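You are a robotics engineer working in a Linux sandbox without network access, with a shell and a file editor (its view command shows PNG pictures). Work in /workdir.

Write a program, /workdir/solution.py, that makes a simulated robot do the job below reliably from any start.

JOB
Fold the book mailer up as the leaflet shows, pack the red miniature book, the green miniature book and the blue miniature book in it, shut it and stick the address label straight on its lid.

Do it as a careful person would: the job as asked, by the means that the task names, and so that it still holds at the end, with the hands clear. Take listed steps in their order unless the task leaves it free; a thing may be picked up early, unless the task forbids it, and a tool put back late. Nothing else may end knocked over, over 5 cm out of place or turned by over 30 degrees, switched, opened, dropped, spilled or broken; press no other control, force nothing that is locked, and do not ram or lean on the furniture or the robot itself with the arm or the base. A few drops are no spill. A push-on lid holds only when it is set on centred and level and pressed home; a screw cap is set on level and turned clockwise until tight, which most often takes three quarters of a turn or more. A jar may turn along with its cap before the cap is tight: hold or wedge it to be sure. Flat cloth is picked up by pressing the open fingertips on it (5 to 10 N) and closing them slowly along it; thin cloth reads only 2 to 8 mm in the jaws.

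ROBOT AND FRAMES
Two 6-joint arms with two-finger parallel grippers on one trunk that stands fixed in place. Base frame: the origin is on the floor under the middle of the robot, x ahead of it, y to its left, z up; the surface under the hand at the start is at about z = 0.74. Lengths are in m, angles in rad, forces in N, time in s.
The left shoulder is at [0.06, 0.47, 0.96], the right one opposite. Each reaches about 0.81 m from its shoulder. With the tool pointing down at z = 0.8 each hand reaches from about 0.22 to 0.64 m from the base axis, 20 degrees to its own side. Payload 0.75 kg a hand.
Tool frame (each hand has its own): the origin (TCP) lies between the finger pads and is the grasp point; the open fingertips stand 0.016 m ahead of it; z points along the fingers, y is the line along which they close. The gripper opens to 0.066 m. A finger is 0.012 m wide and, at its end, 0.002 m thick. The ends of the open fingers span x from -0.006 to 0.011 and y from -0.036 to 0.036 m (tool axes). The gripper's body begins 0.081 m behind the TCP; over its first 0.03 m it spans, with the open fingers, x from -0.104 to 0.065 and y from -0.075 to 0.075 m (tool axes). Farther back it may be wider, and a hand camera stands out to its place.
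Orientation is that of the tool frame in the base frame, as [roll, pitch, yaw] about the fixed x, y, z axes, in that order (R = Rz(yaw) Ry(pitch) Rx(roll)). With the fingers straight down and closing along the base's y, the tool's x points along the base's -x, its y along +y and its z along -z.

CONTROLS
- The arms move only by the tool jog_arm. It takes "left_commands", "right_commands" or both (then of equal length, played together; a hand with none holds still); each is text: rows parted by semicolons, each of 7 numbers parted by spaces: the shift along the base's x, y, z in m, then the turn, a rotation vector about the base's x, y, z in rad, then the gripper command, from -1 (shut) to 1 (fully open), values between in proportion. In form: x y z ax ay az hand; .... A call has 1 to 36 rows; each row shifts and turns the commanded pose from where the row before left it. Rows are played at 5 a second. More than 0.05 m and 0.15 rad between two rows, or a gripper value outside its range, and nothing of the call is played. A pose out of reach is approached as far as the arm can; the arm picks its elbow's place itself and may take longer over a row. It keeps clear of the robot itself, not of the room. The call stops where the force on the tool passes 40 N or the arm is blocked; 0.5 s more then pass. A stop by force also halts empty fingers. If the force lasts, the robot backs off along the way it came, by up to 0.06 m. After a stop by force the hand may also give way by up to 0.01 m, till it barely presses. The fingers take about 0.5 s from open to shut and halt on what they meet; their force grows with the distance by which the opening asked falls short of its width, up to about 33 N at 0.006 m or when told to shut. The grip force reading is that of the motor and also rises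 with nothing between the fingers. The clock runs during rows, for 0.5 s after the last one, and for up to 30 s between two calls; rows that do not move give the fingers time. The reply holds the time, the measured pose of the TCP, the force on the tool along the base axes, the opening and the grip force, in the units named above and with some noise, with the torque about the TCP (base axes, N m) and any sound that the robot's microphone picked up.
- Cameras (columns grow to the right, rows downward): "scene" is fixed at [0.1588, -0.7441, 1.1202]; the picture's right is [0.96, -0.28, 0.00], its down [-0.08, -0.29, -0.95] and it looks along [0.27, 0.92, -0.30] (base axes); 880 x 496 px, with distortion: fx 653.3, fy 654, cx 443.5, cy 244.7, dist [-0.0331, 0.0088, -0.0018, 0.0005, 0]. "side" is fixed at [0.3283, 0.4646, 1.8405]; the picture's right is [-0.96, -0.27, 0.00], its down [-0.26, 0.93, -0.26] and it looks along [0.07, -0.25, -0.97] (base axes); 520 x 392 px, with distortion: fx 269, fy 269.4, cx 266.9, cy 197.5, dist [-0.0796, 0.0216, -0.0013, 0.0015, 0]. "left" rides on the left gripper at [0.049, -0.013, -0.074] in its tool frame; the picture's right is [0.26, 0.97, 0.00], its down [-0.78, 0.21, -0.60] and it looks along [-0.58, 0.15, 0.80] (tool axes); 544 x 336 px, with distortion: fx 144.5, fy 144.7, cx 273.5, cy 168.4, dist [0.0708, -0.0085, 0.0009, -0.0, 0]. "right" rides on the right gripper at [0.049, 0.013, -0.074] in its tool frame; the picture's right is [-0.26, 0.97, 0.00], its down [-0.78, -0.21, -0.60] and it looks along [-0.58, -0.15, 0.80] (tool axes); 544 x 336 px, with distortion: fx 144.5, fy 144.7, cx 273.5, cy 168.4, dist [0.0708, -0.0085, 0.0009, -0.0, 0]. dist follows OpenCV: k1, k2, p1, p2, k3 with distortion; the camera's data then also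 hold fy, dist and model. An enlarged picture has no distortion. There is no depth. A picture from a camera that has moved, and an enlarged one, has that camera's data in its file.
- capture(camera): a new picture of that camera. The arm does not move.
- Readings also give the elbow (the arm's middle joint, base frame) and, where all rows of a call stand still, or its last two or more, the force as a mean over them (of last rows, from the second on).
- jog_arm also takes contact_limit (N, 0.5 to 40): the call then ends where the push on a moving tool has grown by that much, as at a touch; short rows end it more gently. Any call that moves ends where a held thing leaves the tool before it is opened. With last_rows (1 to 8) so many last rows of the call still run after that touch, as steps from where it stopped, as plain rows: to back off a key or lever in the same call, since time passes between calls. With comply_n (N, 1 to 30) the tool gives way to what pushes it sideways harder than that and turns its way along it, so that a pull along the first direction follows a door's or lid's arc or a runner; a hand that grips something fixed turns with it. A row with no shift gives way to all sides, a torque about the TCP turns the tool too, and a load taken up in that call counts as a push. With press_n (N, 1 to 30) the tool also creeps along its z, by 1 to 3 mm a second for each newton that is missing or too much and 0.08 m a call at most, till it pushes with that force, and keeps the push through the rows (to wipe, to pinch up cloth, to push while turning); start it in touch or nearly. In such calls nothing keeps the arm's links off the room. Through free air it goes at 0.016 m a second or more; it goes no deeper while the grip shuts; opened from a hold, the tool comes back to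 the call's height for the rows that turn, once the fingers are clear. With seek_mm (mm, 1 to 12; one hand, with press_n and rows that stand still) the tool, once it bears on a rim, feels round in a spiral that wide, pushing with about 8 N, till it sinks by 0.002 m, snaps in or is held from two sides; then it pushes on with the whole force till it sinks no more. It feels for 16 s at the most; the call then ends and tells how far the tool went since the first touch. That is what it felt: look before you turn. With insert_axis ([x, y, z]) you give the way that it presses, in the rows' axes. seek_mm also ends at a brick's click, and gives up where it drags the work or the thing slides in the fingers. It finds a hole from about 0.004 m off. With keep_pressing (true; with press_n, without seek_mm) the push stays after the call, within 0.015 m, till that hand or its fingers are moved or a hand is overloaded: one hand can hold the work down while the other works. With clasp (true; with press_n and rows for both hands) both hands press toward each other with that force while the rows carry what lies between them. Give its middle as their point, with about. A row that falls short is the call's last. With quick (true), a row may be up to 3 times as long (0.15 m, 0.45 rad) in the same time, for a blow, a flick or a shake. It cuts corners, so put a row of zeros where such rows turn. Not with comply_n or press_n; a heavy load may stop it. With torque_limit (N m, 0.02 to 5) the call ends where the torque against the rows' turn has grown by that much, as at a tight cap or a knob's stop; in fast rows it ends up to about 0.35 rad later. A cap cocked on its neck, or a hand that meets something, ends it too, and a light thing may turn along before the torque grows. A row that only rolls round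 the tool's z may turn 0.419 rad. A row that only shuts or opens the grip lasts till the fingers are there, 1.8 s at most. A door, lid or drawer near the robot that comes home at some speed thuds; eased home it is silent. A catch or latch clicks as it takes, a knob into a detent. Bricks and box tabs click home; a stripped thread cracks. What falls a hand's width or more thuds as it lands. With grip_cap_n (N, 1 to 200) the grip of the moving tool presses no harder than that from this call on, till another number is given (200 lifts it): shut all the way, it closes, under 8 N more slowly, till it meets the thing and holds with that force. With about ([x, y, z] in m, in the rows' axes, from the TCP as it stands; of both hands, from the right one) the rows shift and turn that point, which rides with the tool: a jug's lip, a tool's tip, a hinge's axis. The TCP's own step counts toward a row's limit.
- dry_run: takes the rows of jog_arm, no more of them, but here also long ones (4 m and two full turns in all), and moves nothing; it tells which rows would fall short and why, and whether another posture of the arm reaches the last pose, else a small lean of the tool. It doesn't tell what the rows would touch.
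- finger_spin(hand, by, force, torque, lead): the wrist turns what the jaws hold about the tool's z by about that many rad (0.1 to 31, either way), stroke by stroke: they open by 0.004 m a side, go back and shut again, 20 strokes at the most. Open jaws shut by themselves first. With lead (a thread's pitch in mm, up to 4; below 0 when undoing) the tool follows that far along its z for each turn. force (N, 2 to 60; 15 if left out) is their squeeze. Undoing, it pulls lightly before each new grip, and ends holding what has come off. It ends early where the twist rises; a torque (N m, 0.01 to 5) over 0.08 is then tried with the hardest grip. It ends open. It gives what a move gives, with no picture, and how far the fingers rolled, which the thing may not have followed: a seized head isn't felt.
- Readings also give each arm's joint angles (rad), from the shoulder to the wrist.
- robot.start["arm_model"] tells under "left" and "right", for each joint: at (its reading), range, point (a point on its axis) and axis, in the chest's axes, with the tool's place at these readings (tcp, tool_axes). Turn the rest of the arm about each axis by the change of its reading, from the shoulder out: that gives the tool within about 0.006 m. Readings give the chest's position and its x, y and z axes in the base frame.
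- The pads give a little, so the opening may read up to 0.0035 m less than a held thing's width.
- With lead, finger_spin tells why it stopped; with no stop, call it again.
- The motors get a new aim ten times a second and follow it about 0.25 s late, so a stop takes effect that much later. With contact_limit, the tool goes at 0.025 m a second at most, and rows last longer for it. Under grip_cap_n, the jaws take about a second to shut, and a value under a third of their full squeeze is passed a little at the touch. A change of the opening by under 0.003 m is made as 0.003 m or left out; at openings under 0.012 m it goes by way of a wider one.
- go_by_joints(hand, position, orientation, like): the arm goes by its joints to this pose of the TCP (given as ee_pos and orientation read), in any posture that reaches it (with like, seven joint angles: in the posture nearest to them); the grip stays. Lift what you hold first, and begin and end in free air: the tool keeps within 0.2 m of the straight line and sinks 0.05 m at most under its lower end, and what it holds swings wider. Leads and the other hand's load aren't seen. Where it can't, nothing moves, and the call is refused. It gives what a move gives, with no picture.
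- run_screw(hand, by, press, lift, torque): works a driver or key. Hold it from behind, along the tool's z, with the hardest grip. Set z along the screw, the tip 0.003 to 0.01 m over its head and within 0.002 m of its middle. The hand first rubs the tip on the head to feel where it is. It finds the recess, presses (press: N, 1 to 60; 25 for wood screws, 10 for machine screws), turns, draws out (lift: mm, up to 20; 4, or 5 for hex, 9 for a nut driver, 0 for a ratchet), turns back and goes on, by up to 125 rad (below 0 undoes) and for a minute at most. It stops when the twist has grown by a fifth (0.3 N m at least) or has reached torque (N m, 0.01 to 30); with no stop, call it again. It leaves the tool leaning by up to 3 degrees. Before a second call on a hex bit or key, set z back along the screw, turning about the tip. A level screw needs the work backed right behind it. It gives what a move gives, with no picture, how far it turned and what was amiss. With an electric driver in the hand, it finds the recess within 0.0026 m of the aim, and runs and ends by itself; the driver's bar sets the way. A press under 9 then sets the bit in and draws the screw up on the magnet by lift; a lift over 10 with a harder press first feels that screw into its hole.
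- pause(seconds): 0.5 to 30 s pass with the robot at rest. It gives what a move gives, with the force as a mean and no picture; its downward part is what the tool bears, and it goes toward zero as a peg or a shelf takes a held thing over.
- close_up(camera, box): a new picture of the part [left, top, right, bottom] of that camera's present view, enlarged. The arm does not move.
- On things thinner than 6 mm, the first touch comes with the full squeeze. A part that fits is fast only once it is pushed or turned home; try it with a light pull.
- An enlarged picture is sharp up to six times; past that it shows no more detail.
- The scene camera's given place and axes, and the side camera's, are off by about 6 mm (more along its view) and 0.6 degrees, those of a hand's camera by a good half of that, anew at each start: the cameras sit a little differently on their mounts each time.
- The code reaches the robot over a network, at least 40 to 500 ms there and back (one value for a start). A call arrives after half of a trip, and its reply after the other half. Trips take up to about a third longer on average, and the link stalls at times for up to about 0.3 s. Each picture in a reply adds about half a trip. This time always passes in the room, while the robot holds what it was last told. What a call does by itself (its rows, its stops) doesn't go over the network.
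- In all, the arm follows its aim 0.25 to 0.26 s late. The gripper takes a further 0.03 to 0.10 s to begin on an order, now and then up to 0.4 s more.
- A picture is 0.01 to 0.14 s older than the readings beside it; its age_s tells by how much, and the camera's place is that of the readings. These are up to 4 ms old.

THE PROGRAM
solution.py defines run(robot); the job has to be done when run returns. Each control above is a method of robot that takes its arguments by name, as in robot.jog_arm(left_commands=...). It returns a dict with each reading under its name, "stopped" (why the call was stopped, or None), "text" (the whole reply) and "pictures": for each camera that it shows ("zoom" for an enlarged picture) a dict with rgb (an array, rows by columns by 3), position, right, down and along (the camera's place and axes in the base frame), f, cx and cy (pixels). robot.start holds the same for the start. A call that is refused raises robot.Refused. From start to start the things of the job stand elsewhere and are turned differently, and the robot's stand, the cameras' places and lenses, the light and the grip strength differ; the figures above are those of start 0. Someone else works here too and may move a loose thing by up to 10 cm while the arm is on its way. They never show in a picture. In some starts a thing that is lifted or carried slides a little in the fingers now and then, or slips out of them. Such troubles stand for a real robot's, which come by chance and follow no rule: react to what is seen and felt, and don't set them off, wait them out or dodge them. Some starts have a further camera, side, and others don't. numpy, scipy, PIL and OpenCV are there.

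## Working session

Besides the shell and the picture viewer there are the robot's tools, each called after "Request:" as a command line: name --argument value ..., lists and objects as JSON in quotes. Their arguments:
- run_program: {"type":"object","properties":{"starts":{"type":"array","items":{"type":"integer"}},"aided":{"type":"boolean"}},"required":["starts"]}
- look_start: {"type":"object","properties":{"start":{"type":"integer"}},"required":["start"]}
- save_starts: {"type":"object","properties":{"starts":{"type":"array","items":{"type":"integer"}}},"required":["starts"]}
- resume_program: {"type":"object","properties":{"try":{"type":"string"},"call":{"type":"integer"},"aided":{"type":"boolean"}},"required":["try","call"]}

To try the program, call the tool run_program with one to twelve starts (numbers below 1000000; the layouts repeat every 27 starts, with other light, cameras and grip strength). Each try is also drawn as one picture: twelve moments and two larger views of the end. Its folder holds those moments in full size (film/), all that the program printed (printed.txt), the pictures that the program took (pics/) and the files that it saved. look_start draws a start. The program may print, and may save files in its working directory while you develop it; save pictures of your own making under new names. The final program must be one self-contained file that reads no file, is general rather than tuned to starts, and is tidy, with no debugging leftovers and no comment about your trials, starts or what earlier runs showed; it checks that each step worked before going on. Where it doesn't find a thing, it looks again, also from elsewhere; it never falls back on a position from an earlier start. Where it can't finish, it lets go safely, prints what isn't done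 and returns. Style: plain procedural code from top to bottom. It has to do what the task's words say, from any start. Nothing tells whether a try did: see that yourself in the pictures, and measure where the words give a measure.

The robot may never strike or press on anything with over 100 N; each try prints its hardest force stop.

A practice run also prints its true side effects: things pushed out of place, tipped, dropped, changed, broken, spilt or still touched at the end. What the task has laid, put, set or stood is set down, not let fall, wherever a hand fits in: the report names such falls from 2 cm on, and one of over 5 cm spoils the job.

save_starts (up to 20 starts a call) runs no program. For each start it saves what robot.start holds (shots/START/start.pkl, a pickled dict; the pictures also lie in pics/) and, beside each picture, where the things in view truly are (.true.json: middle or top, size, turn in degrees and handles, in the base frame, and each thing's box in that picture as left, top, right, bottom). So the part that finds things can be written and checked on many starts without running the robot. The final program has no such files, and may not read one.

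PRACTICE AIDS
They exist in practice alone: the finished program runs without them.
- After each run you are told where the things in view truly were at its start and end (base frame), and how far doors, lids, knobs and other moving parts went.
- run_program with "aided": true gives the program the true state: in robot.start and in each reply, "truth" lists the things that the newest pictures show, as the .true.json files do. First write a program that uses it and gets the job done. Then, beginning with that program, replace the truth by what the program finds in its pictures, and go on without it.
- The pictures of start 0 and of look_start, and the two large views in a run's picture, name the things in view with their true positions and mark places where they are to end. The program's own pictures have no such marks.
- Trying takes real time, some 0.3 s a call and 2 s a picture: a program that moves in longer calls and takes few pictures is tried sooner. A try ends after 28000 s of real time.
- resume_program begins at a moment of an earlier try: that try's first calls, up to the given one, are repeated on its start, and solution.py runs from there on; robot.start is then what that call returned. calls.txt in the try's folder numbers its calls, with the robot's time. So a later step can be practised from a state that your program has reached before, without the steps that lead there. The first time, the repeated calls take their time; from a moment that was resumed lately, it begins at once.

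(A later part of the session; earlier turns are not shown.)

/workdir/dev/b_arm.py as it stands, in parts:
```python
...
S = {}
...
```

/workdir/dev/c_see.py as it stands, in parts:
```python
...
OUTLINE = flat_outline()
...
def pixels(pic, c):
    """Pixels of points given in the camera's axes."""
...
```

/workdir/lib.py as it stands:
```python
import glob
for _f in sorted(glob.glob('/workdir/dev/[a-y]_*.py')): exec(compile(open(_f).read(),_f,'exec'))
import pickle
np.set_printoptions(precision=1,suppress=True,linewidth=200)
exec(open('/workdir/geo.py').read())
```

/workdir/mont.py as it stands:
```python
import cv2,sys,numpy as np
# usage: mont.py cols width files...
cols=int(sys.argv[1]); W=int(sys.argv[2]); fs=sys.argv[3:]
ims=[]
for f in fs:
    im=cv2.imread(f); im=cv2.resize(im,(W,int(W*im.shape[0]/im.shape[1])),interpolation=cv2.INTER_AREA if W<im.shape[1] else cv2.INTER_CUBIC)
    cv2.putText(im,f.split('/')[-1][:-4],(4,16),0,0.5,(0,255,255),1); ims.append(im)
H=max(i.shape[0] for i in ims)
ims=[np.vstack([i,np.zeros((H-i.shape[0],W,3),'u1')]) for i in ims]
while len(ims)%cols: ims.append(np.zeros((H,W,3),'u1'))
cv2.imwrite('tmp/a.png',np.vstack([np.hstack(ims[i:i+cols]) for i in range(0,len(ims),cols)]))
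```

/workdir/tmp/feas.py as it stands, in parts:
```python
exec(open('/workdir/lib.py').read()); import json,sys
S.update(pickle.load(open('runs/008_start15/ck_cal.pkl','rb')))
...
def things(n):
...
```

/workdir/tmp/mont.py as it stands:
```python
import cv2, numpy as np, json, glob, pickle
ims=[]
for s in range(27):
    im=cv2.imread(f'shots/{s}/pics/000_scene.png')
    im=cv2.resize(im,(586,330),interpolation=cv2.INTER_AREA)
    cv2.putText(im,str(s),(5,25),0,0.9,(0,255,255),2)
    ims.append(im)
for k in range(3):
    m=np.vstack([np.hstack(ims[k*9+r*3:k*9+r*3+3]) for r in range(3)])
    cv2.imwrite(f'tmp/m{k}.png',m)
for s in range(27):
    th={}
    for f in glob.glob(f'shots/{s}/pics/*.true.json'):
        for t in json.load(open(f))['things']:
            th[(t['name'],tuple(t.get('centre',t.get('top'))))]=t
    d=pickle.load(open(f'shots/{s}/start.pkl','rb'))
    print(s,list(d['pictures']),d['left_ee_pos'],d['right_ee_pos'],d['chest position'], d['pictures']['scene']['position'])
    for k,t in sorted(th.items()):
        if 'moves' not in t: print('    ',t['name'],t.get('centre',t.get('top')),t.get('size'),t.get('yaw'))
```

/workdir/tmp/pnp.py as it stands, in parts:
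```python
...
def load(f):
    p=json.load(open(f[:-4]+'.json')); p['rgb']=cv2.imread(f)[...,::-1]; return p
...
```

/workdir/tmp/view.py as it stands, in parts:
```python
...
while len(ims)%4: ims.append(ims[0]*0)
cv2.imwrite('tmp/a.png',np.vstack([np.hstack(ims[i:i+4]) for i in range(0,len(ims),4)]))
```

Request:
run_program --starts '[1,4,7,9,12,21]' --aided true

```text
start 1: the program ran to its end; ended at 70 s after 40 calls; force stops 0; side effects: none; picture: runs/077_start1/film.png
truly, at the start (base frame, m): book mailer middle [0.299, 0.062, 0.741], turned -113.0 degrees; miniature book middle [0.384, 0.587, 0.76], turned -166.0 degrees; book mailer inside top [0.302, 0.06, 0.743], turned -113.0 degrees; miniature book middle [0.415, 0.484, 0.76], turned -163.0 degrees; miniature book middle [0.446, 0.38, 0.76], turned -160.0 degrees; address label middle [0.336, -0.321, 0.815], turned -54.0 degrees; book mailer right outer wall middle [0.246, -0.062, 0.741], turned to -0.0 degrees (shut 90.0, open 0.0); book mailer back wall middle [0.375, 0.03, 0.741], turned to -0.0 degrees (shut 90.0, open 0.0); book mailer front wall middle [0.222, 0.094, 0.741], turned to 0.0 degrees (shut 90.0, open 0.0); book mailer right back ear middle [0.326, -0.083, 0.741], turned to 0.0 degrees (shut 90.0, open 0.0); book mailer right front ear middle [0.176, -0.019, 0.741], turned to -0.0 degrees (shut 90.0, open 0.0); book mailer right wall top middle [0.233, -0.095, 0.741], turned to -0.0 degrees (shut 90.0, open 0.0); book mailer right inner wall middle [0.22, -0.126, 0.741], turned to -0.0 degrees (shut 90.0, open 0.0); book mailer lid middle [0.45, -0.002, 0.741], turned to -0.0 degrees (shut 90.0, open 0.0); book mailer right lid wing middle [0.405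, -0.108, 0.741], turned to 0.0 degrees (shut 90.0, open 0.0); book mailer left outer wall middle [0.351, 0.186, 0.741], turned to -0.0 degrees (shut 90.0, open 0.0)
truly, at the end (base frame, m): book mailer middle [0.299, 0.062, 0.741], turned -113.0 degrees; miniature book middle [0.384, 0.587, 0.76], turned -166.0 degrees; book mailer inside top [0.302, 0.06, 0.743], turned -113.0 degrees; miniature book middle [0.415, 0.484, 0.76], turned -163.0 degrees; miniature book middle [0.446, 0.38, 0.76], turned -160.0 degrees; address label middle [0.336, -0.321, 0.815], turned -54.0 degrees; label feeder middle [0.37, -0.295, 0.777], turned -54.0 degrees; book board middle [0.415, 0.484, 0.746], turned -163.0 degrees; book mailer left inner wall middle [0.378, 0.25, 0.741], turned to -0.0 degrees (shut 90.0, open 0.0); book mailer left wall top middle [0.365, 0.218, 0.741], turned to -0.0 degrees (shut 90.0, open 0.0); book mailer left outer wall middle [0.351, 0.186, 0.741], turned to -0.0 degrees (shut 90.0, open 0.0); book mailer left back ear middle [0.421, 0.143, 0.741], turned to 0.0 degrees (shut 90.0, open 0.0); book mailer left front ear middle [0.271, 0.207, 0.741], turned to -0.0 degrees (shut 90.0, open 0.0); book mailer right lid wing middle [0.405, -0.108, 0.741], turned to 0.0 degrees (shut 90.0, open 0.0); book mailer right inner wall middle [0.22, -0.126, 0.741], turned to -0.0 degrees (shut 90.0, open 0.0); book mailer right back ear middle [0.326, -0.083, 0.741], turned to 0.0 degrees (shut 90.0, open 0.0)
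truly, parts that move: book mailer right outer wall turns from 90 (shut) to 0 (open) degrees: -0 at the start, -0 to -0 on the way, -0 at the end; book mailer back wall turns from 90 (shut) to 0 (open) degrees: -0 at the start, -0 to -0 on the way, -0 at the end; book mailer front wall turns from 90 (shut) to 0 (open) degrees: 0 at the start, 0 to 0 on the way, 0 at the end; book mailer right back ear turns from 90 (shut) to 0 (open) degrees: 0 at the start, 0 to 0 on the way, 0 at the end; book mailer right front ear turns from 90 (shut) to 0 (open) degrees: -0 at the start, -0 to -0 on the way, -0 at the end; book mailer right wall top turns from 90 (shut) to 0 (open) degrees: -0 at the start, -0 to -0 on the way, -0 at the end; book mailer right inner wall turns from 90 (shut) to 0 (open) degrees: -0 at the start, -0 to -0 on the way, -0 at the end; book mailer lid turns from 90 (shut) to 0 (open) degrees: -0 at the start, -0 to -0 on the way, -0 at the end
[367, 390, 294, 350, 374, 330, 356, 251, 280, 344, 278, 210, 252, 295, 325] [0.9 0.1 1.4 0.8 0.1 1.  1.1 1.3 0.9 1.  1.  0.6 1.3 0.8 0.6]
cpu 3.7949570999999995
box [ 298.7   62.1 -112.8] [0.299, 0.062, 0.741] -113.0
CK cal call 26 t 45.3

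start 4: the program ran to its end; ended at 73 s after 40 calls; force stops 0; side effects: none; picture: runs/077_start4/film.png
truly, at the start (base frame, m): book mailer middle [0.381, -0.025, 0.741], turned -89.0 degrees; miniature book middle [0.544, 0.475, 0.76], turned -153.0 degrees; book mailer inside top [0.385, -0.025, 0.743], turned -89.0 degrees; miniature book middle [0.597, 0.381, 0.76], turned -150.0 degrees; miniature book middle [0.651, 0.287, 0.76], turned -147.0 degrees; address label middle [0.383, -0.333, 0.815], turned -123.0 degrees; book mailer front wall middle [0.298, -0.027, 0.741], turned to 0.0 degrees (shut 90.0, open 0.0); book mailer right front ear middle [0.302, -0.149, 0.741], turned to -0.0 degrees (shut 90.0, open 0.0); book mailer right outer wall middle [0.384, -0.16, 0.741], turned to -0.0 degrees (shut 90.0, open 0.0); book mailer back wall middle [0.464, -0.024, 0.741], turned to -0.0 degrees (shut 90.0, open 0.0); book mailer right wall top middle [0.384, -0.195, 0.741], turned to -0.0 degrees (shut 90.0, open 0.0); book mailer left front ear middle [0.297, 0.096, 0.741], turned to -0.0 degrees (shut 90.0, open 0.0); book mailer right back ear middle [0.465, -0.146, 0.741], turned to 0.0 degrees (shut 90.0, open 0.0); book mailer left outer wall middle [0.379, 0.11, 0.741], turned to -0.0 degrees (shut 90.0, open 0.0); book mailer right inner wall middle [0.385, -0.229, 0.741], turned to -0.0 degrees (shut 90.0, open 0.0); book mailer left inner wall middle [0.378, 0.179, 0.741], turned to -0.0 degrees (shut 90.0, open 0.0)
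truly, at the end (base frame, m): book mailer middle [0.381, -0.025, 0.741], turned -89.0 degrees; miniature book middle [0.544, 0.475, 0.76], turned -153.0 degrees; book mailer inside top [0.385, -0.025, 0.743], turned -89.0 degrees; miniature book middle [0.597, 0.381, 0.76], turned -150.0 degrees; miniature book middle [0.651, 0.287, 0.76], turned -147.0 degrees; address label middle [0.383, -0.333, 0.815], turned -123.0 degrees; label feeder middle [0.42, -0.356, 0.777], turned -123.0 degrees; book board middle [0.597, 0.381, 0.746], turned -150.0 degrees; book mailer right inner wall middle [0.385, -0.229, 0.741], turned to -0.0 degrees (shut 90.0, open 0.0); book mailer right wall top middle [0.384, -0.195, 0.741], turned to -0.0 degrees (shut 90.0, open 0.0); book mailer right outer wall middle [0.384, -0.16, 0.741], turned to -0.0 degrees (shut 90.0, open 0.0); book mailer left lid wing middle [0.543, 0.093, 0.741], turned to 0.0 degrees (shut 90.0, open 0.0); book mailer right front ear middle [0.302, -0.149, 0.741], turned to -0.0 degrees (shut 90.0, open 0.0); book mailer right back ear middle [0.465, -0.146, 0.741], turned to 0.0 degrees (shut 90.0, open 0.0); book mailer left back ear middle [0.461, 0.099, 0.741], turned to 0.0 degrees (shut 90.0, open 0.0); book mailer right lid wing middle [0.547, -0.137, 0.741], turned to 0.0 degrees (shut 90.0, open 0.0)
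truly, parts that move: book mailer front wall turns from 90 (shut) to 0 (open) degrees: 0 at the start, 0 to 0 on the way, 0 at the end; book mailer right front ear turns from 90 (shut) to 0 (open) degrees: -0 at the start, -0 to -0 on the way, -0 at the end; book mailer right outer wall turns from 90 (shut) to 0 (open) degrees: -0 at the start, -0 to -0 on the way, -0 at the end; book mailer back wall turns from 90 (shut) to 0 (open) degrees: -0 at the start, -0 to -0 on the way, -0 at the end; book mailer right wall top turns from 90 (shut) to 0 (open) degrees: -0 at the start, -0 to -0 on the way, -0 at the end; book mailer left front ear turns from 90 (shut) to 0 (open) degrees: -0 at the start, -0 to -0 on the way, -0 at the end; book mailer right back ear turns from 90 (shut) to 0 (open) degrees: 0 at the start, 0 to 0 on the way, 0 at the end; book mailer left outer wall turns from 90 (shut) to 0 (open) degrees: -0 at the start, -0 to -0 on the way, -0 at the end
[373, 418, 327, 217, 373, 146, 300, 153, 191, 257, 162, 137, 294, 322, 323] [ 0.9  0.2  1.2 17.2  0.6  2.3  1.   7.2 31.  49.7 16.9  1.4  1.3 23.2  1.5]
cpu 11.862215956
box [378.6 -22.5 -88.7] [0.381, -0.025, 0.741] -89.0
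CK cal call 26 t 46.3

start 7: the program ran to its end; ended at 59 s after 40 calls; force stops 0; side effects: none; picture: runs/077_start7/film.png
truly, at the start (base frame, m): book mailer middle [0.335, 0.048, 0.741], turned -74.0 degrees; miniature book middle [0.496, 0.317, 0.76], turned -25.0 degrees; book mailer inside top [0.339, 0.05, 0.743], turned -74.0 degrees; miniature book middle [0.536, 0.417, 0.76], turned -22.0 degrees; miniature book middle [0.576, 0.517, 0.76], turned -19.0 degrees; address label middle [0.381, -0.276, 0.815], turned -99.0 degrees; book board middle [0.536, 0.417, 0.746], turned -22.0 degrees; book mailer front wall middle [0.256, 0.025, 0.741], turned to 0.0 degrees (shut 90.0, open 0.0); book mailer right front ear middle [0.291, -0.092, 0.741], turned to -0.0 degrees (shut 90.0, open 0.0); book mailer right outer wall middle [0.373, -0.081, 0.741], turned to -0.0 degrees (shut 90.0, open 0.0); book mailer left lid wing middle [0.461, 0.205, 0.741], turned to 0.0 degrees (shut 90.0, open 0.0); book mailer right wall top middle [0.383, -0.115, 0.741], turned to -0.0 degrees (shut 90.0, open 0.0); book mailer left back ear middle [0.38, 0.189, 0.741], turned to 0.0 degrees (shut 90.0, open 0.0); book mailer back wall middle [0.415, 0.072, 0.741], turned to -0.0 degrees (shut 90.0, open 0.0); book mailer right back ear middle [0.448, -0.047, 0.741], turned to 0.0 degrees (shut 90.0, open 0.0); book mailer right inner wall middle [0.392, -0.147, 0.741], turned to -0.0 degrees (shut 90.0, open 0.0)
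truly, at the end (base frame, m): book mailer middle [0.335, 0.048, 0.741], turned -74.0 degrees; miniature book middle [0.496, 0.317, 0.76], turned -25.0 degrees; book mailer inside top [0.339, 0.05, 0.743], turned -74.0 degrees; miniature book middle [0.536, 0.417, 0.76], turned -22.0 degrees; miniature book middle [0.576, 0.517, 0.76], turned -19.0 degrees; address label middle [0.381, -0.276, 0.815], turned -99.0 degrees; label feeder middle [0.424, -0.283, 0.777], turned -99.0 degrees; book board middle [0.536, 0.417, 0.746], turned -22.0 degrees; book mailer right inner wall middle [0.392, -0.147, 0.741], turned to -0.0 degrees (shut 90.0, open 0.0); book mailer right wall top middle [0.383, -0.115, 0.741], turned to -0.0 degrees (shut 90.0, open 0.0); book mailer right outer wall middle [0.373, -0.081, 0.741], turned to -0.0 degrees (shut 90.0, open 0.0); book mailer right front ear middle [0.291, -0.092, 0.741], turned to -0.0 degrees (shut 90.0, open 0.0); book mailer right back ear middle [0.448, -0.047, 0.741], turned to 0.0 degrees (shut 90.0, open 0.0); book mailer right lid wing middle [0.525, -0.016, 0.741], turned to 0.0 degrees (shut 90.0, open 0.0); book mailer left lid wing middle [0.461, 0.205, 0.741], turned to 0.0 degrees (shut 90.0, open 0.0); book mailer front wall middle [0.256, 0.025, 0.741], turned to 0.0 degrees (shut 90.0, open 0.0)
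truly, parts that move: book mailer front wall turns from 90 (shut) to 0 (open) degrees: 0 at the start, 0 to 0 on the way, 0 at the end; book mailer right front ear turns from 90 (shut) to 0 (open) degrees: -0 at the start, -0 to -0 on the way, -0 at the end; book mailer right outer wall turns from 90 (shut) to 0 (open) degrees: -0 at the start, -0 to -0 on the way, -0 at the end; book mailer left lid wing turns from 90 (shut) to 0 (open) degrees: 0 at the start, 0 to 0 on the way, 0 at the end; book mailer right wall top turns from 90 (shut) to 0 (open) degrees: -0 at the start, -0 to -0 on the way, -0 at the end; book mailer left back ear turns from 90 (shut) to 0 (open) degrees: 0 at the start, 0 to 0 on the way, 0 at the end; book mailer back wall turns from 90 (shut) to 0 (open) degrees: -0 at the start, -0 to -0 on the way, -0 at the end; book mailer right back ear turns from 90 (shut) to 0 (open) degrees: 0 at the start, 0 to 0 on the way, 0 at the end
[390, 418, 322, 339, 396, 354, 360, 259, 338, 256, 316, 273, 281, 314, 329] [0.9 0.2 1.1 0.5 0.2 0.6 1.5 0.5 1.5 0.9 1.2 0.7 0.8 0.7 0.8]
cpu 3.8787675790000002
box [334.6  51.  -73.9] [0.335, 0.048, 0.741] -74.0
CK cal call 26 t 38.9

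start 9: the program ran to its end; ended at 67 s after 40 calls; force stops 0; side effects: none; picture: runs/077_start9/film.png
truly, at the start (base frame, m): book mailer middle [0.35, 0.075, 0.741], turned -122.0 degrees; miniature book middle [0.506, 0.329, 0.76], turned -40.0 degrees; book mailer inside top [0.353, 0.073, 0.743], turned -122.0 degrees; miniature book middle [0.571, 0.415, 0.76], turned -37.0 degrees; miniature book middle [0.636, 0.501, 0.76], turned -34.0 degrees; address label middle [0.397, -0.253, 0.815], turned -104.0 degrees; book mailer right outer wall middle [0.278, -0.038, 0.741], turned to -0.0 degrees (shut 90.0, open 0.0); book mailer right wall top middle [0.259, -0.068, 0.741], turned to -0.0 degrees (shut 90.0, open 0.0); book mailer right front ear middle [0.215, 0.016, 0.741], turned to -0.0 degrees (shut 90.0, open 0.0); book mailer right back ear middle [0.353, -0.072, 0.741], turned to 0.0 degrees (shut 90.0, open 0.0); book mailer right inner wall middle [0.241, -0.097, 0.741], turned to -0.0 degrees (shut 90.0, open 0.0); book mailer front wall middle [0.28, 0.12, 0.741], turned to 0.0 degrees (shut 90.0, open 0.0); book mailer back wall middle [0.42, 0.031, 0.741], turned to -0.0 degrees (shut 90.0, open 0.0); book mailer right lid wing middle [0.427, -0.11, 0.741], turned to 0.0 degrees (shut 90.0, open 0.0); book mailer lid middle [0.489, -0.013, 0.741], turned to -0.0 degrees (shut 90.0, open 0.0); book mailer left inner wall middle [0.459, 0.247, 0.741], turned to -0.0 degrees (shut 90.0, open 0.0)
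truly, at the end (base frame, m): book mailer middle [0.35, 0.075, 0.741], turned -122.0 degrees; miniature book middle [0.506, 0.329, 0.76], turned -40.0 degrees; book mailer inside top [0.353, 0.073, 0.743], turned -122.0 degrees; miniature book middle [0.571, 0.415, 0.76], turned -37.0 degrees; miniature book middle [0.636, 0.501, 0.76], turned -34.0 degrees; address label middle [0.397, -0.253, 0.815], turned -104.0 degrees; label feeder middle [0.438, -0.264, 0.777], turned -104.0 degrees; book board middle [0.571, 0.415, 0.746], turned -37.0 degrees; book mailer right lid wing middle [0.427, -0.11, 0.741], turned to 0.0 degrees (shut 90.0, open 0.0); book mailer right back ear middle [0.353, -0.072, 0.741], turned to 0.0 degrees (shut 90.0, open 0.0); book mailer right inner wall middle [0.241, -0.097, 0.741], turned to -0.0 degrees (shut 90.0, open 0.0); book mailer right wall top middle [0.259, -0.068, 0.741], turned to -0.0 degrees (shut 90.0, open 0.0); book mailer right outer wall middle [0.278, -0.038, 0.741], turned to -0.0 degrees (shut 90.0, open 0.0); book mailer tuck flap middle [0.554, -0.055, 0.741], turned to -0.0 degrees (shut 90.0, open 0.0); book mailer lid middle [0.489, -0.013, 0.741], turned to -0.0 degrees (shut 90.0, open 0.0); book mailer back wall middle [0.42, 0.031, 0.741], turned to -0.0 degrees (shut 90.0, open 0.0)
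truly, parts that move: book mailer right outer wall turns from 90 (shut) to 0 (open) degrees: -0 at the start, -0 to -0 on the way, -0 at the end; book mailer right wall top turns from 90 (shut) to 0 (open) degrees: -0 at the start, -0 to -0 on the way, -0 at the end; book mailer right front ear turns from 90 (shut) to 0 (open) degrees: -0 at the start, -0 to -0 on the way, -0 at the end; book mailer right back ear turns from 90 (shut) to 0 (open) degrees: 0 at the start, 0 to 0 on the way, 0 at the end; book mailer right inner wall turns from 90 (shut) to 0 (open) degrees: -0 at the start, -0 to -0 on the way, -0 at the end; book mailer front wall turns from 90 (shut) to 0 (open) degrees: 0 at the start, 0 to 0 on the way, 0 at the end; book mailer back wall turns from 90 (shut) to 0 (open) degrees: -0 at the start, -0 to -0 on the way, -0 at the end; book mailer right lid wing turns from 90 (shut) to 0 (open) degrees: 0 at the start, 0 to 0 on the way, 0 at the end
[352, 357, 314, 313, 434, 307, 388, 262, 281, 288, 300, 257, 294, 282, 321] [1.3 0.3 1.8 0.6 0.6 0.9 0.9 1.  0.8 1.3 1.3 1.  1.2 0.4 0.8]
cpu 3.9484562489999995
box [ 342.2   73.3 -122.5] [0.35, 0.075, 0.741] -122.0
CK cal call 26 t 41.3

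start 12: the program ran to its end; ended at 62 s after 40 calls; force stops 0; side effects: none; picture: runs/077_start12/film.png
truly, at the start (base frame, m): book mailer middle [0.306, -0.029, 0.741], turned -104.0 degrees; miniature book middle [0.358, 0.368, 0.76], turned -66.0 degrees; book mailer inside top [0.31, -0.029, 0.743], turned -104.0 degrees; miniature book middle [0.454, 0.417, 0.76], turned -63.0 degrees; miniature book middle [0.549, 0.467, 0.76], turned -60.0 degrees; address label middle [0.257, -0.362, 0.815], turned -73.0 degrees; book mailer front wall middle [0.226, -0.009, 0.741], turned to 0.0 degrees (shut 90.0, open 0.0); book mailer left front ear middle [0.257, 0.11, 0.741], turned to -0.0 degrees (shut 90.0, open 0.0); book mailer back wall middle [0.387, -0.049, 0.741], turned to -0.0 degrees (shut 90.0, open 0.0); book mailer left outer wall middle [0.339, 0.103, 0.741], turned to -0.0 degrees (shut 90.0, open 0.0); book mailer left back ear middle [0.415, 0.071, 0.741], turned to 0.0 degrees (shut 90.0, open 0.0); book mailer left wall top middle [0.347, 0.136, 0.741], turned to -0.0 degrees (shut 90.0, open 0.0); book mailer right front ear middle [0.198, -0.128, 0.741], turned to -0.0 degrees (shut 90.0, open 0.0); book mailer right outer wall middle [0.274, -0.16, 0.741], turned to -0.0 degrees (shut 90.0, open 0.0); book mailer right back ear middle [0.356, -0.167, 0.741], turned to 0.0 degrees (shut 90.0, open 0.0); book mailer left inner wall middle [0.356, 0.169, 0.741], turned to -0.0 degrees (shut 90.0, open 0.0)
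truly, at the end (base frame, m): book mailer middle [0.306, -0.029, 0.741], turned -104.0 degrees; miniature book middle [0.358, 0.368, 0.76], turned -66.0 degrees; book mailer inside top [0.31, -0.029, 0.743], turned -104.0 degrees; miniature book middle [0.454, 0.417, 0.76], turned -63.0 degrees; miniature book middle [0.549, 0.467, 0.76], turned -60.0 degrees; address label middle [0.257, -0.362, 0.815], turned -73.0 degrees; label feeder middle [0.298, -0.349, 0.777], turned -73.0 degrees; book board middle [0.454, 0.417, 0.746], turned -63.0 degrees; book mailer right inner wall middle [0.257, -0.226, 0.741], turned to -0.0 degrees (shut 90.0, open 0.0); book mailer right wall top middle [0.265, -0.193, 0.741], turned to -0.0 degrees (shut 90.0, open 0.0); book mailer right outer wall middle [0.274, -0.16, 0.741], turned to -0.0 degrees (shut 90.0, open 0.0); book mailer right back ear middle [0.356, -0.167, 0.741], turned to 0.0 degrees (shut 90.0, open 0.0); book mailer right front ear middle [0.198, -0.128, 0.741], turned to -0.0 degrees (shut 90.0, open 0.0); book mailer right lid wing middle [0.438, -0.18, 0.741], turned to 0.0 degrees (shut 90.0, open 0.0); book mailer back wall middle [0.387, -0.049, 0.741], turned to -0.0 degrees (shut 90.0, open 0.0); book mailer left inner wall middle [0.356, 0.169, 0.741], turned to -0.0 degrees (shut 90.0, open 0.0)
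truly, parts that move: book mailer front wall turns from 90 (shut) to 0 (open) degrees: 0 at the start, 0 to 0 on the way, 0 at the end; book mailer left front ear turns from 90 (shut) to 0 (open) degrees: -0 at the start, -0 to -0 on the way, -0 at the end; book mailer back wall turns from 90 (shut) to 0 (open) degrees: -0 at the start, -0 to -0 on the way, -0 at the end; book mailer left outer wall turns from 90 (shut) to 0 (open) degrees: -0 at the start, -0 to -0 on the way, -0 at the end; book mailer left back ear turns from 90 (shut) to 0 (open) degrees: 0 at the start, 0 to 0 on the way, 0 at the end; book mailer left wall top turns from 90 (shut) to 0 (open) degrees: -0 at the start, -0 to -0 on the way, -0 at the end; book mailer right front ear turns from 90 (shut) to 0 (open) degrees: -0 at the start, -0 to -0 on the way, -0 at the end; book mailer right outer wall turns from 90 (shut) to 0 (open) degrees: -0 at the start, -0 to -0 on the way, -0 at the end
[379, 467, 320, 372, 485, 354, 375, 327, 288, 376, 277, 229, 244, 343, 352] [1.  0.3 1.  0.7 0.5 1.2 0.9 0.6 1.2 0.5 1.4 1.1 1.  0.8 0.7]
cpu 3.965478874
box [ 308.2  -28.2 -103.9] [0.306, -0.029, 0.741] -104.0
CK cal call 26 t 40.8

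start 21: the program ran to its end; ended at 60 s after 40 calls; force stops 0; side effects: none; picture: runs/077_start21/film.png
truly, at the start (base frame, m): book mailer middle [0.383, 0.097, 0.741], turned -60.0 degrees; miniature book middle [0.587, 0.496, 0.76], turned 125.0 degrees; book mailer inside top [0.386, 0.099, 0.743], turned -60.0 degrees; miniature book middle [0.501, 0.431, 0.76], turned 128.0 degrees; miniature book middle [0.416, 0.365, 0.76], turned 131.0 degrees; address label middle [0.379, -0.344, 0.815], turned -55.0 degrees; book mailer front wall middle [0.311, 0.056, 0.741], turned to 0.0 degrees (shut 90.0, open 0.0); book board middle [0.501, 0.431, 0.746], turned 128.0 degrees; book mailer right front ear middle [0.374, -0.05, 0.741], turned to -0.0 degrees (shut 90.0, open 0.0); book mailer left lid wing middle [0.467, 0.279, 0.741], turned to 0.0 degrees (shut 90.0, open 0.0); book mailer left back ear middle [0.392, 0.244, 0.741], turned to 0.0 degrees (shut 90.0, open 0.0); book mailer left inner wall middle [0.281, 0.273, 0.741], turned to -0.0 degrees (shut 90.0, open 0.0); book mailer left wall top middle [0.298, 0.244, 0.741], turned to -0.0 degrees (shut 90.0, open 0.0); book mailer right outer wall middle [0.45, -0.02, 0.741], turned to -0.0 degrees (shut 90.0, open 0.0); book mailer left front ear middle [0.251, 0.162, 0.741], turned to -0.0 degrees (shut 90.0, open 0.0); book mailer left outer wall middle [0.315, 0.214, 0.741], turned to -0.0 degrees (shut 90.0, open 0.0)
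truly, at the end (base frame, m): book mailer middle [0.383, 0.097, 0.741], turned -60.0 degrees; miniature book middle [0.587, 0.496, 0.76], turned 125.0 degrees; book mailer inside top [0.386, 0.099, 0.743], turned -60.0 degrees; miniature book middle [0.501, 0.431, 0.76], turned 128.0 degrees; miniature book middle [0.416, 0.365, 0.76], turned 131.0 degrees; address label middle [0.379, -0.344, 0.815], turned -55.0 degrees; label feeder middle [0.414, -0.32, 0.777], turned -55.0 degrees; book mailer left lid wing middle [0.467, 0.279, 0.741], turned to 0.0 degrees (shut 90.0, open 0.0); book board middle [0.501, 0.431, 0.746], turned 128.0 degrees; book mailer left back ear middle [0.392, 0.244, 0.741], turned to 0.0 degrees (shut 90.0, open 0.0); book mailer left inner wall middle [0.281, 0.273, 0.741], turned to -0.0 degrees (shut 90.0, open 0.0); book mailer left wall top middle [0.298, 0.244, 0.741], turned to -0.0 degrees (shut 90.0, open 0.0); book mailer left outer wall middle [0.315, 0.214, 0.741], turned to -0.0 degrees (shut 90.0, open 0.0); book mailer lid middle [0.525, 0.179, 0.741], turned to -0.0 degrees (shut 90.0, open 0.0); book mailer back wall middle [0.455, 0.139, 0.741], turned to -0.0 degrees (shut 90.0, open 0.0); book mailer tuck flap middle [0.592, 0.218, 0.741], turned to -0.0 degrees (shut 90.0, open 0.0)
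truly, parts that move: book mailer front wall turns from 90 (shut) to 0 (open) degrees: 0 at the start, 0 to 0 on the way, 0 at the end; book mailer right front ear turns from 90 (shut) to 0 (open) degrees: -0 at the start, -0 to -0 on the way, -0 at the end; book mailer left lid wing turns from 90 (shut) to 0 (open) degrees: 0 at the start, 0 to 0 on the way, 0 at the end; book mailer left back ear turns from 90 (shut) to 0 (open) degrees: 0 at the start, 0 to 0 on the way, 0 at the end; book mailer left inner wall turns from 90 (shut) to 0 (open) degrees: -0 at the start, -0 to -0 on the way, -0 at the end; book mailer left wall top turns from 90 (shut) to 0 (open) degrees: -0 at the start, -0 to -0 on the way, -0 at the end; book mailer right outer wall turns from 90 (shut) to 0 (open) degrees: -0 at the start, -0 to -0 on the way, -0 at the end; book mailer left front ear turns from 90 (shut) to 0 (open) degrees: -0 at the start, -0 to -0 on the way, -0 at the end
[352, 452, 277, 323, 364, 222, 371, 251, 366, 240, 382, 302, 334, 268, 290] [0.9 0.3 1.5 1.2 0.3 1.2 1.2 0.9 1.1 0.7 0.9 0.4 0.5 0.8 0.5]
cpu 3.895707585
box [385.3  96.3 -60.1] [0.383, 0.097, 0.741] -60.0
CK cal call 26 t 38.5
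```

```bash
cd /workdir
cat > tmp/sv.py <<'E'
exec(open('/workdir/lib.py').read()); import sys
d=pickle.load(open(sys.argv[1]+'/things.pkl','rb')); S.update(d)
ims=[]
for i in map(int,sys.argv[2:]):
    s=d['sights'][i]; pic=s['pic']; im=pic['rgb'][...,::-1].copy()
    c=(OUTLINE[0]-s['p'])@s['R']; x=pixels(pic,c)[c[:,2]>.3*np.linalg.norm(c,axis=1)]
    for a in x: cv2.circle(im,tuple((a*4).round().astype(int)),2,(255,0,255),-1,cv2.LINE_AA,2)
    cv2.putText(im,'%d %s'%(i,pic['camera']),(4,16),0,.5,(0,255,255),1); ims.append(cv2.resize(im,(544,336)))
while len(ims)%3: ims.append(ims[0]*0)
cv2.imwrite('tmp/a.png',np.vstack([np.hstack(ims[i:i+3]) for i in range(0,len(ims),3)]))
E
python3 tmp/sv.py runs/077_start4 3 5 7 8 9 10 11 13 14
```

```text
(no output)
```

View /workdir/tmp/a.png

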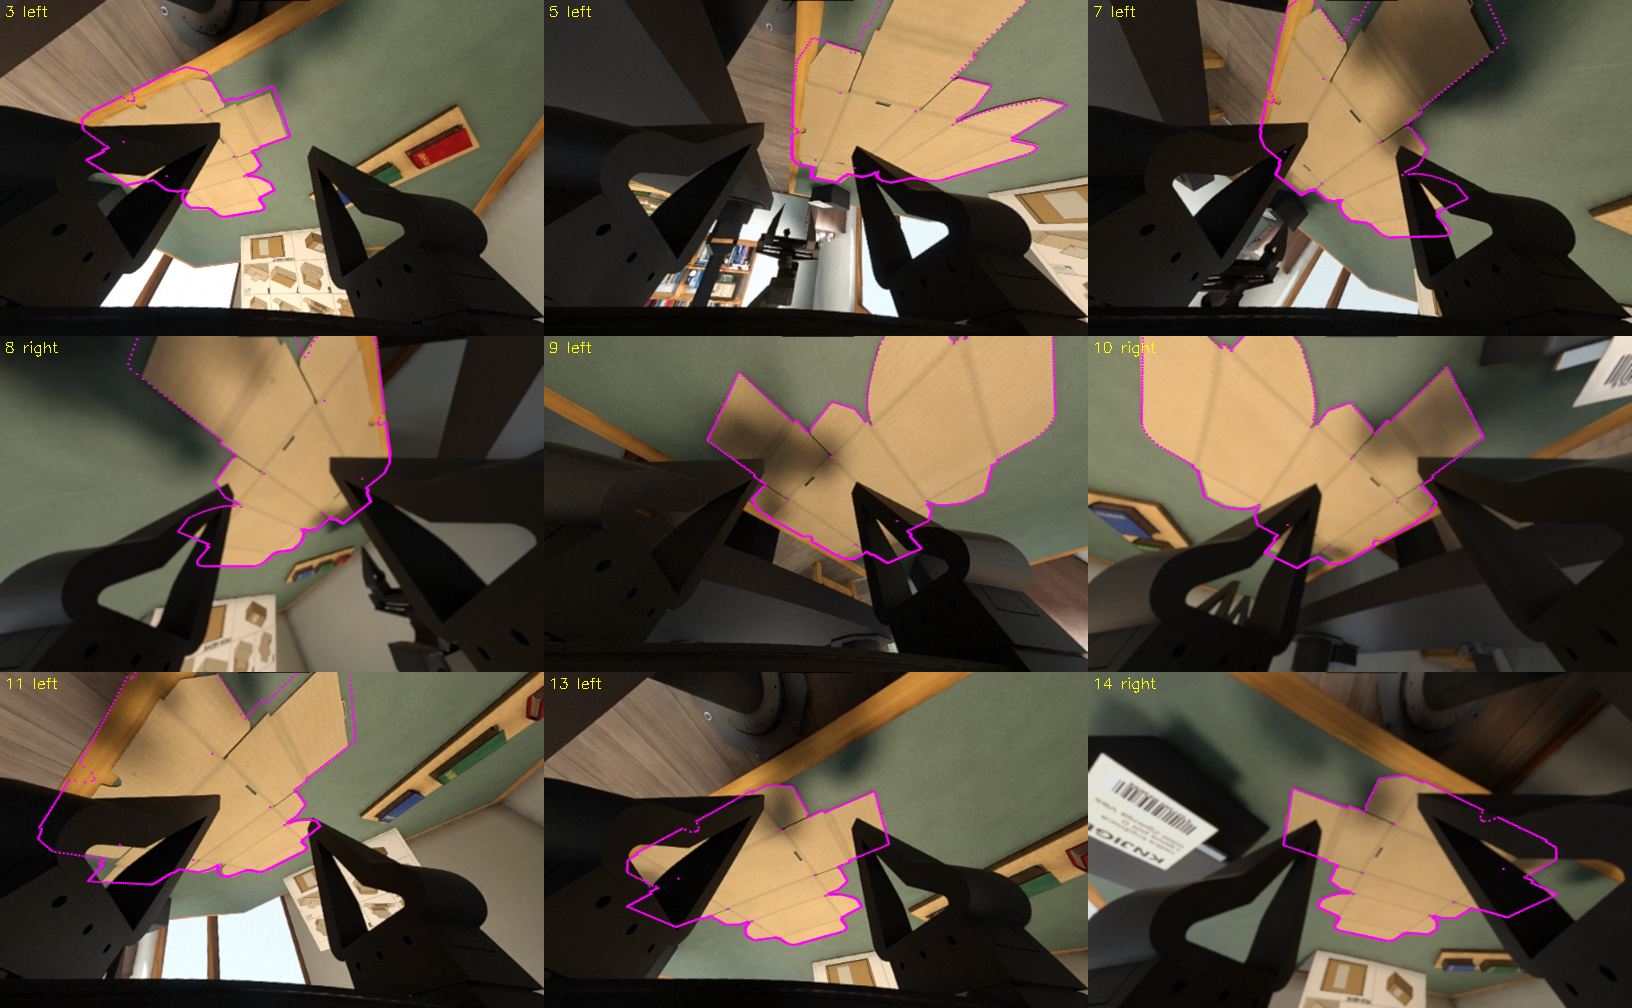

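```bash
cd /workdir && python3 mont.py 5 360 $(for n in 0 1 2 3 4 5 6 7 8 9 10 11 12 13 14 16 17 18 19 20 21 22 23 24 25; do cp shots/$n/pics/000_scene.png tmp/s$n.png; echo tmp/s$n.png; done)
```

```text
(no output)
```

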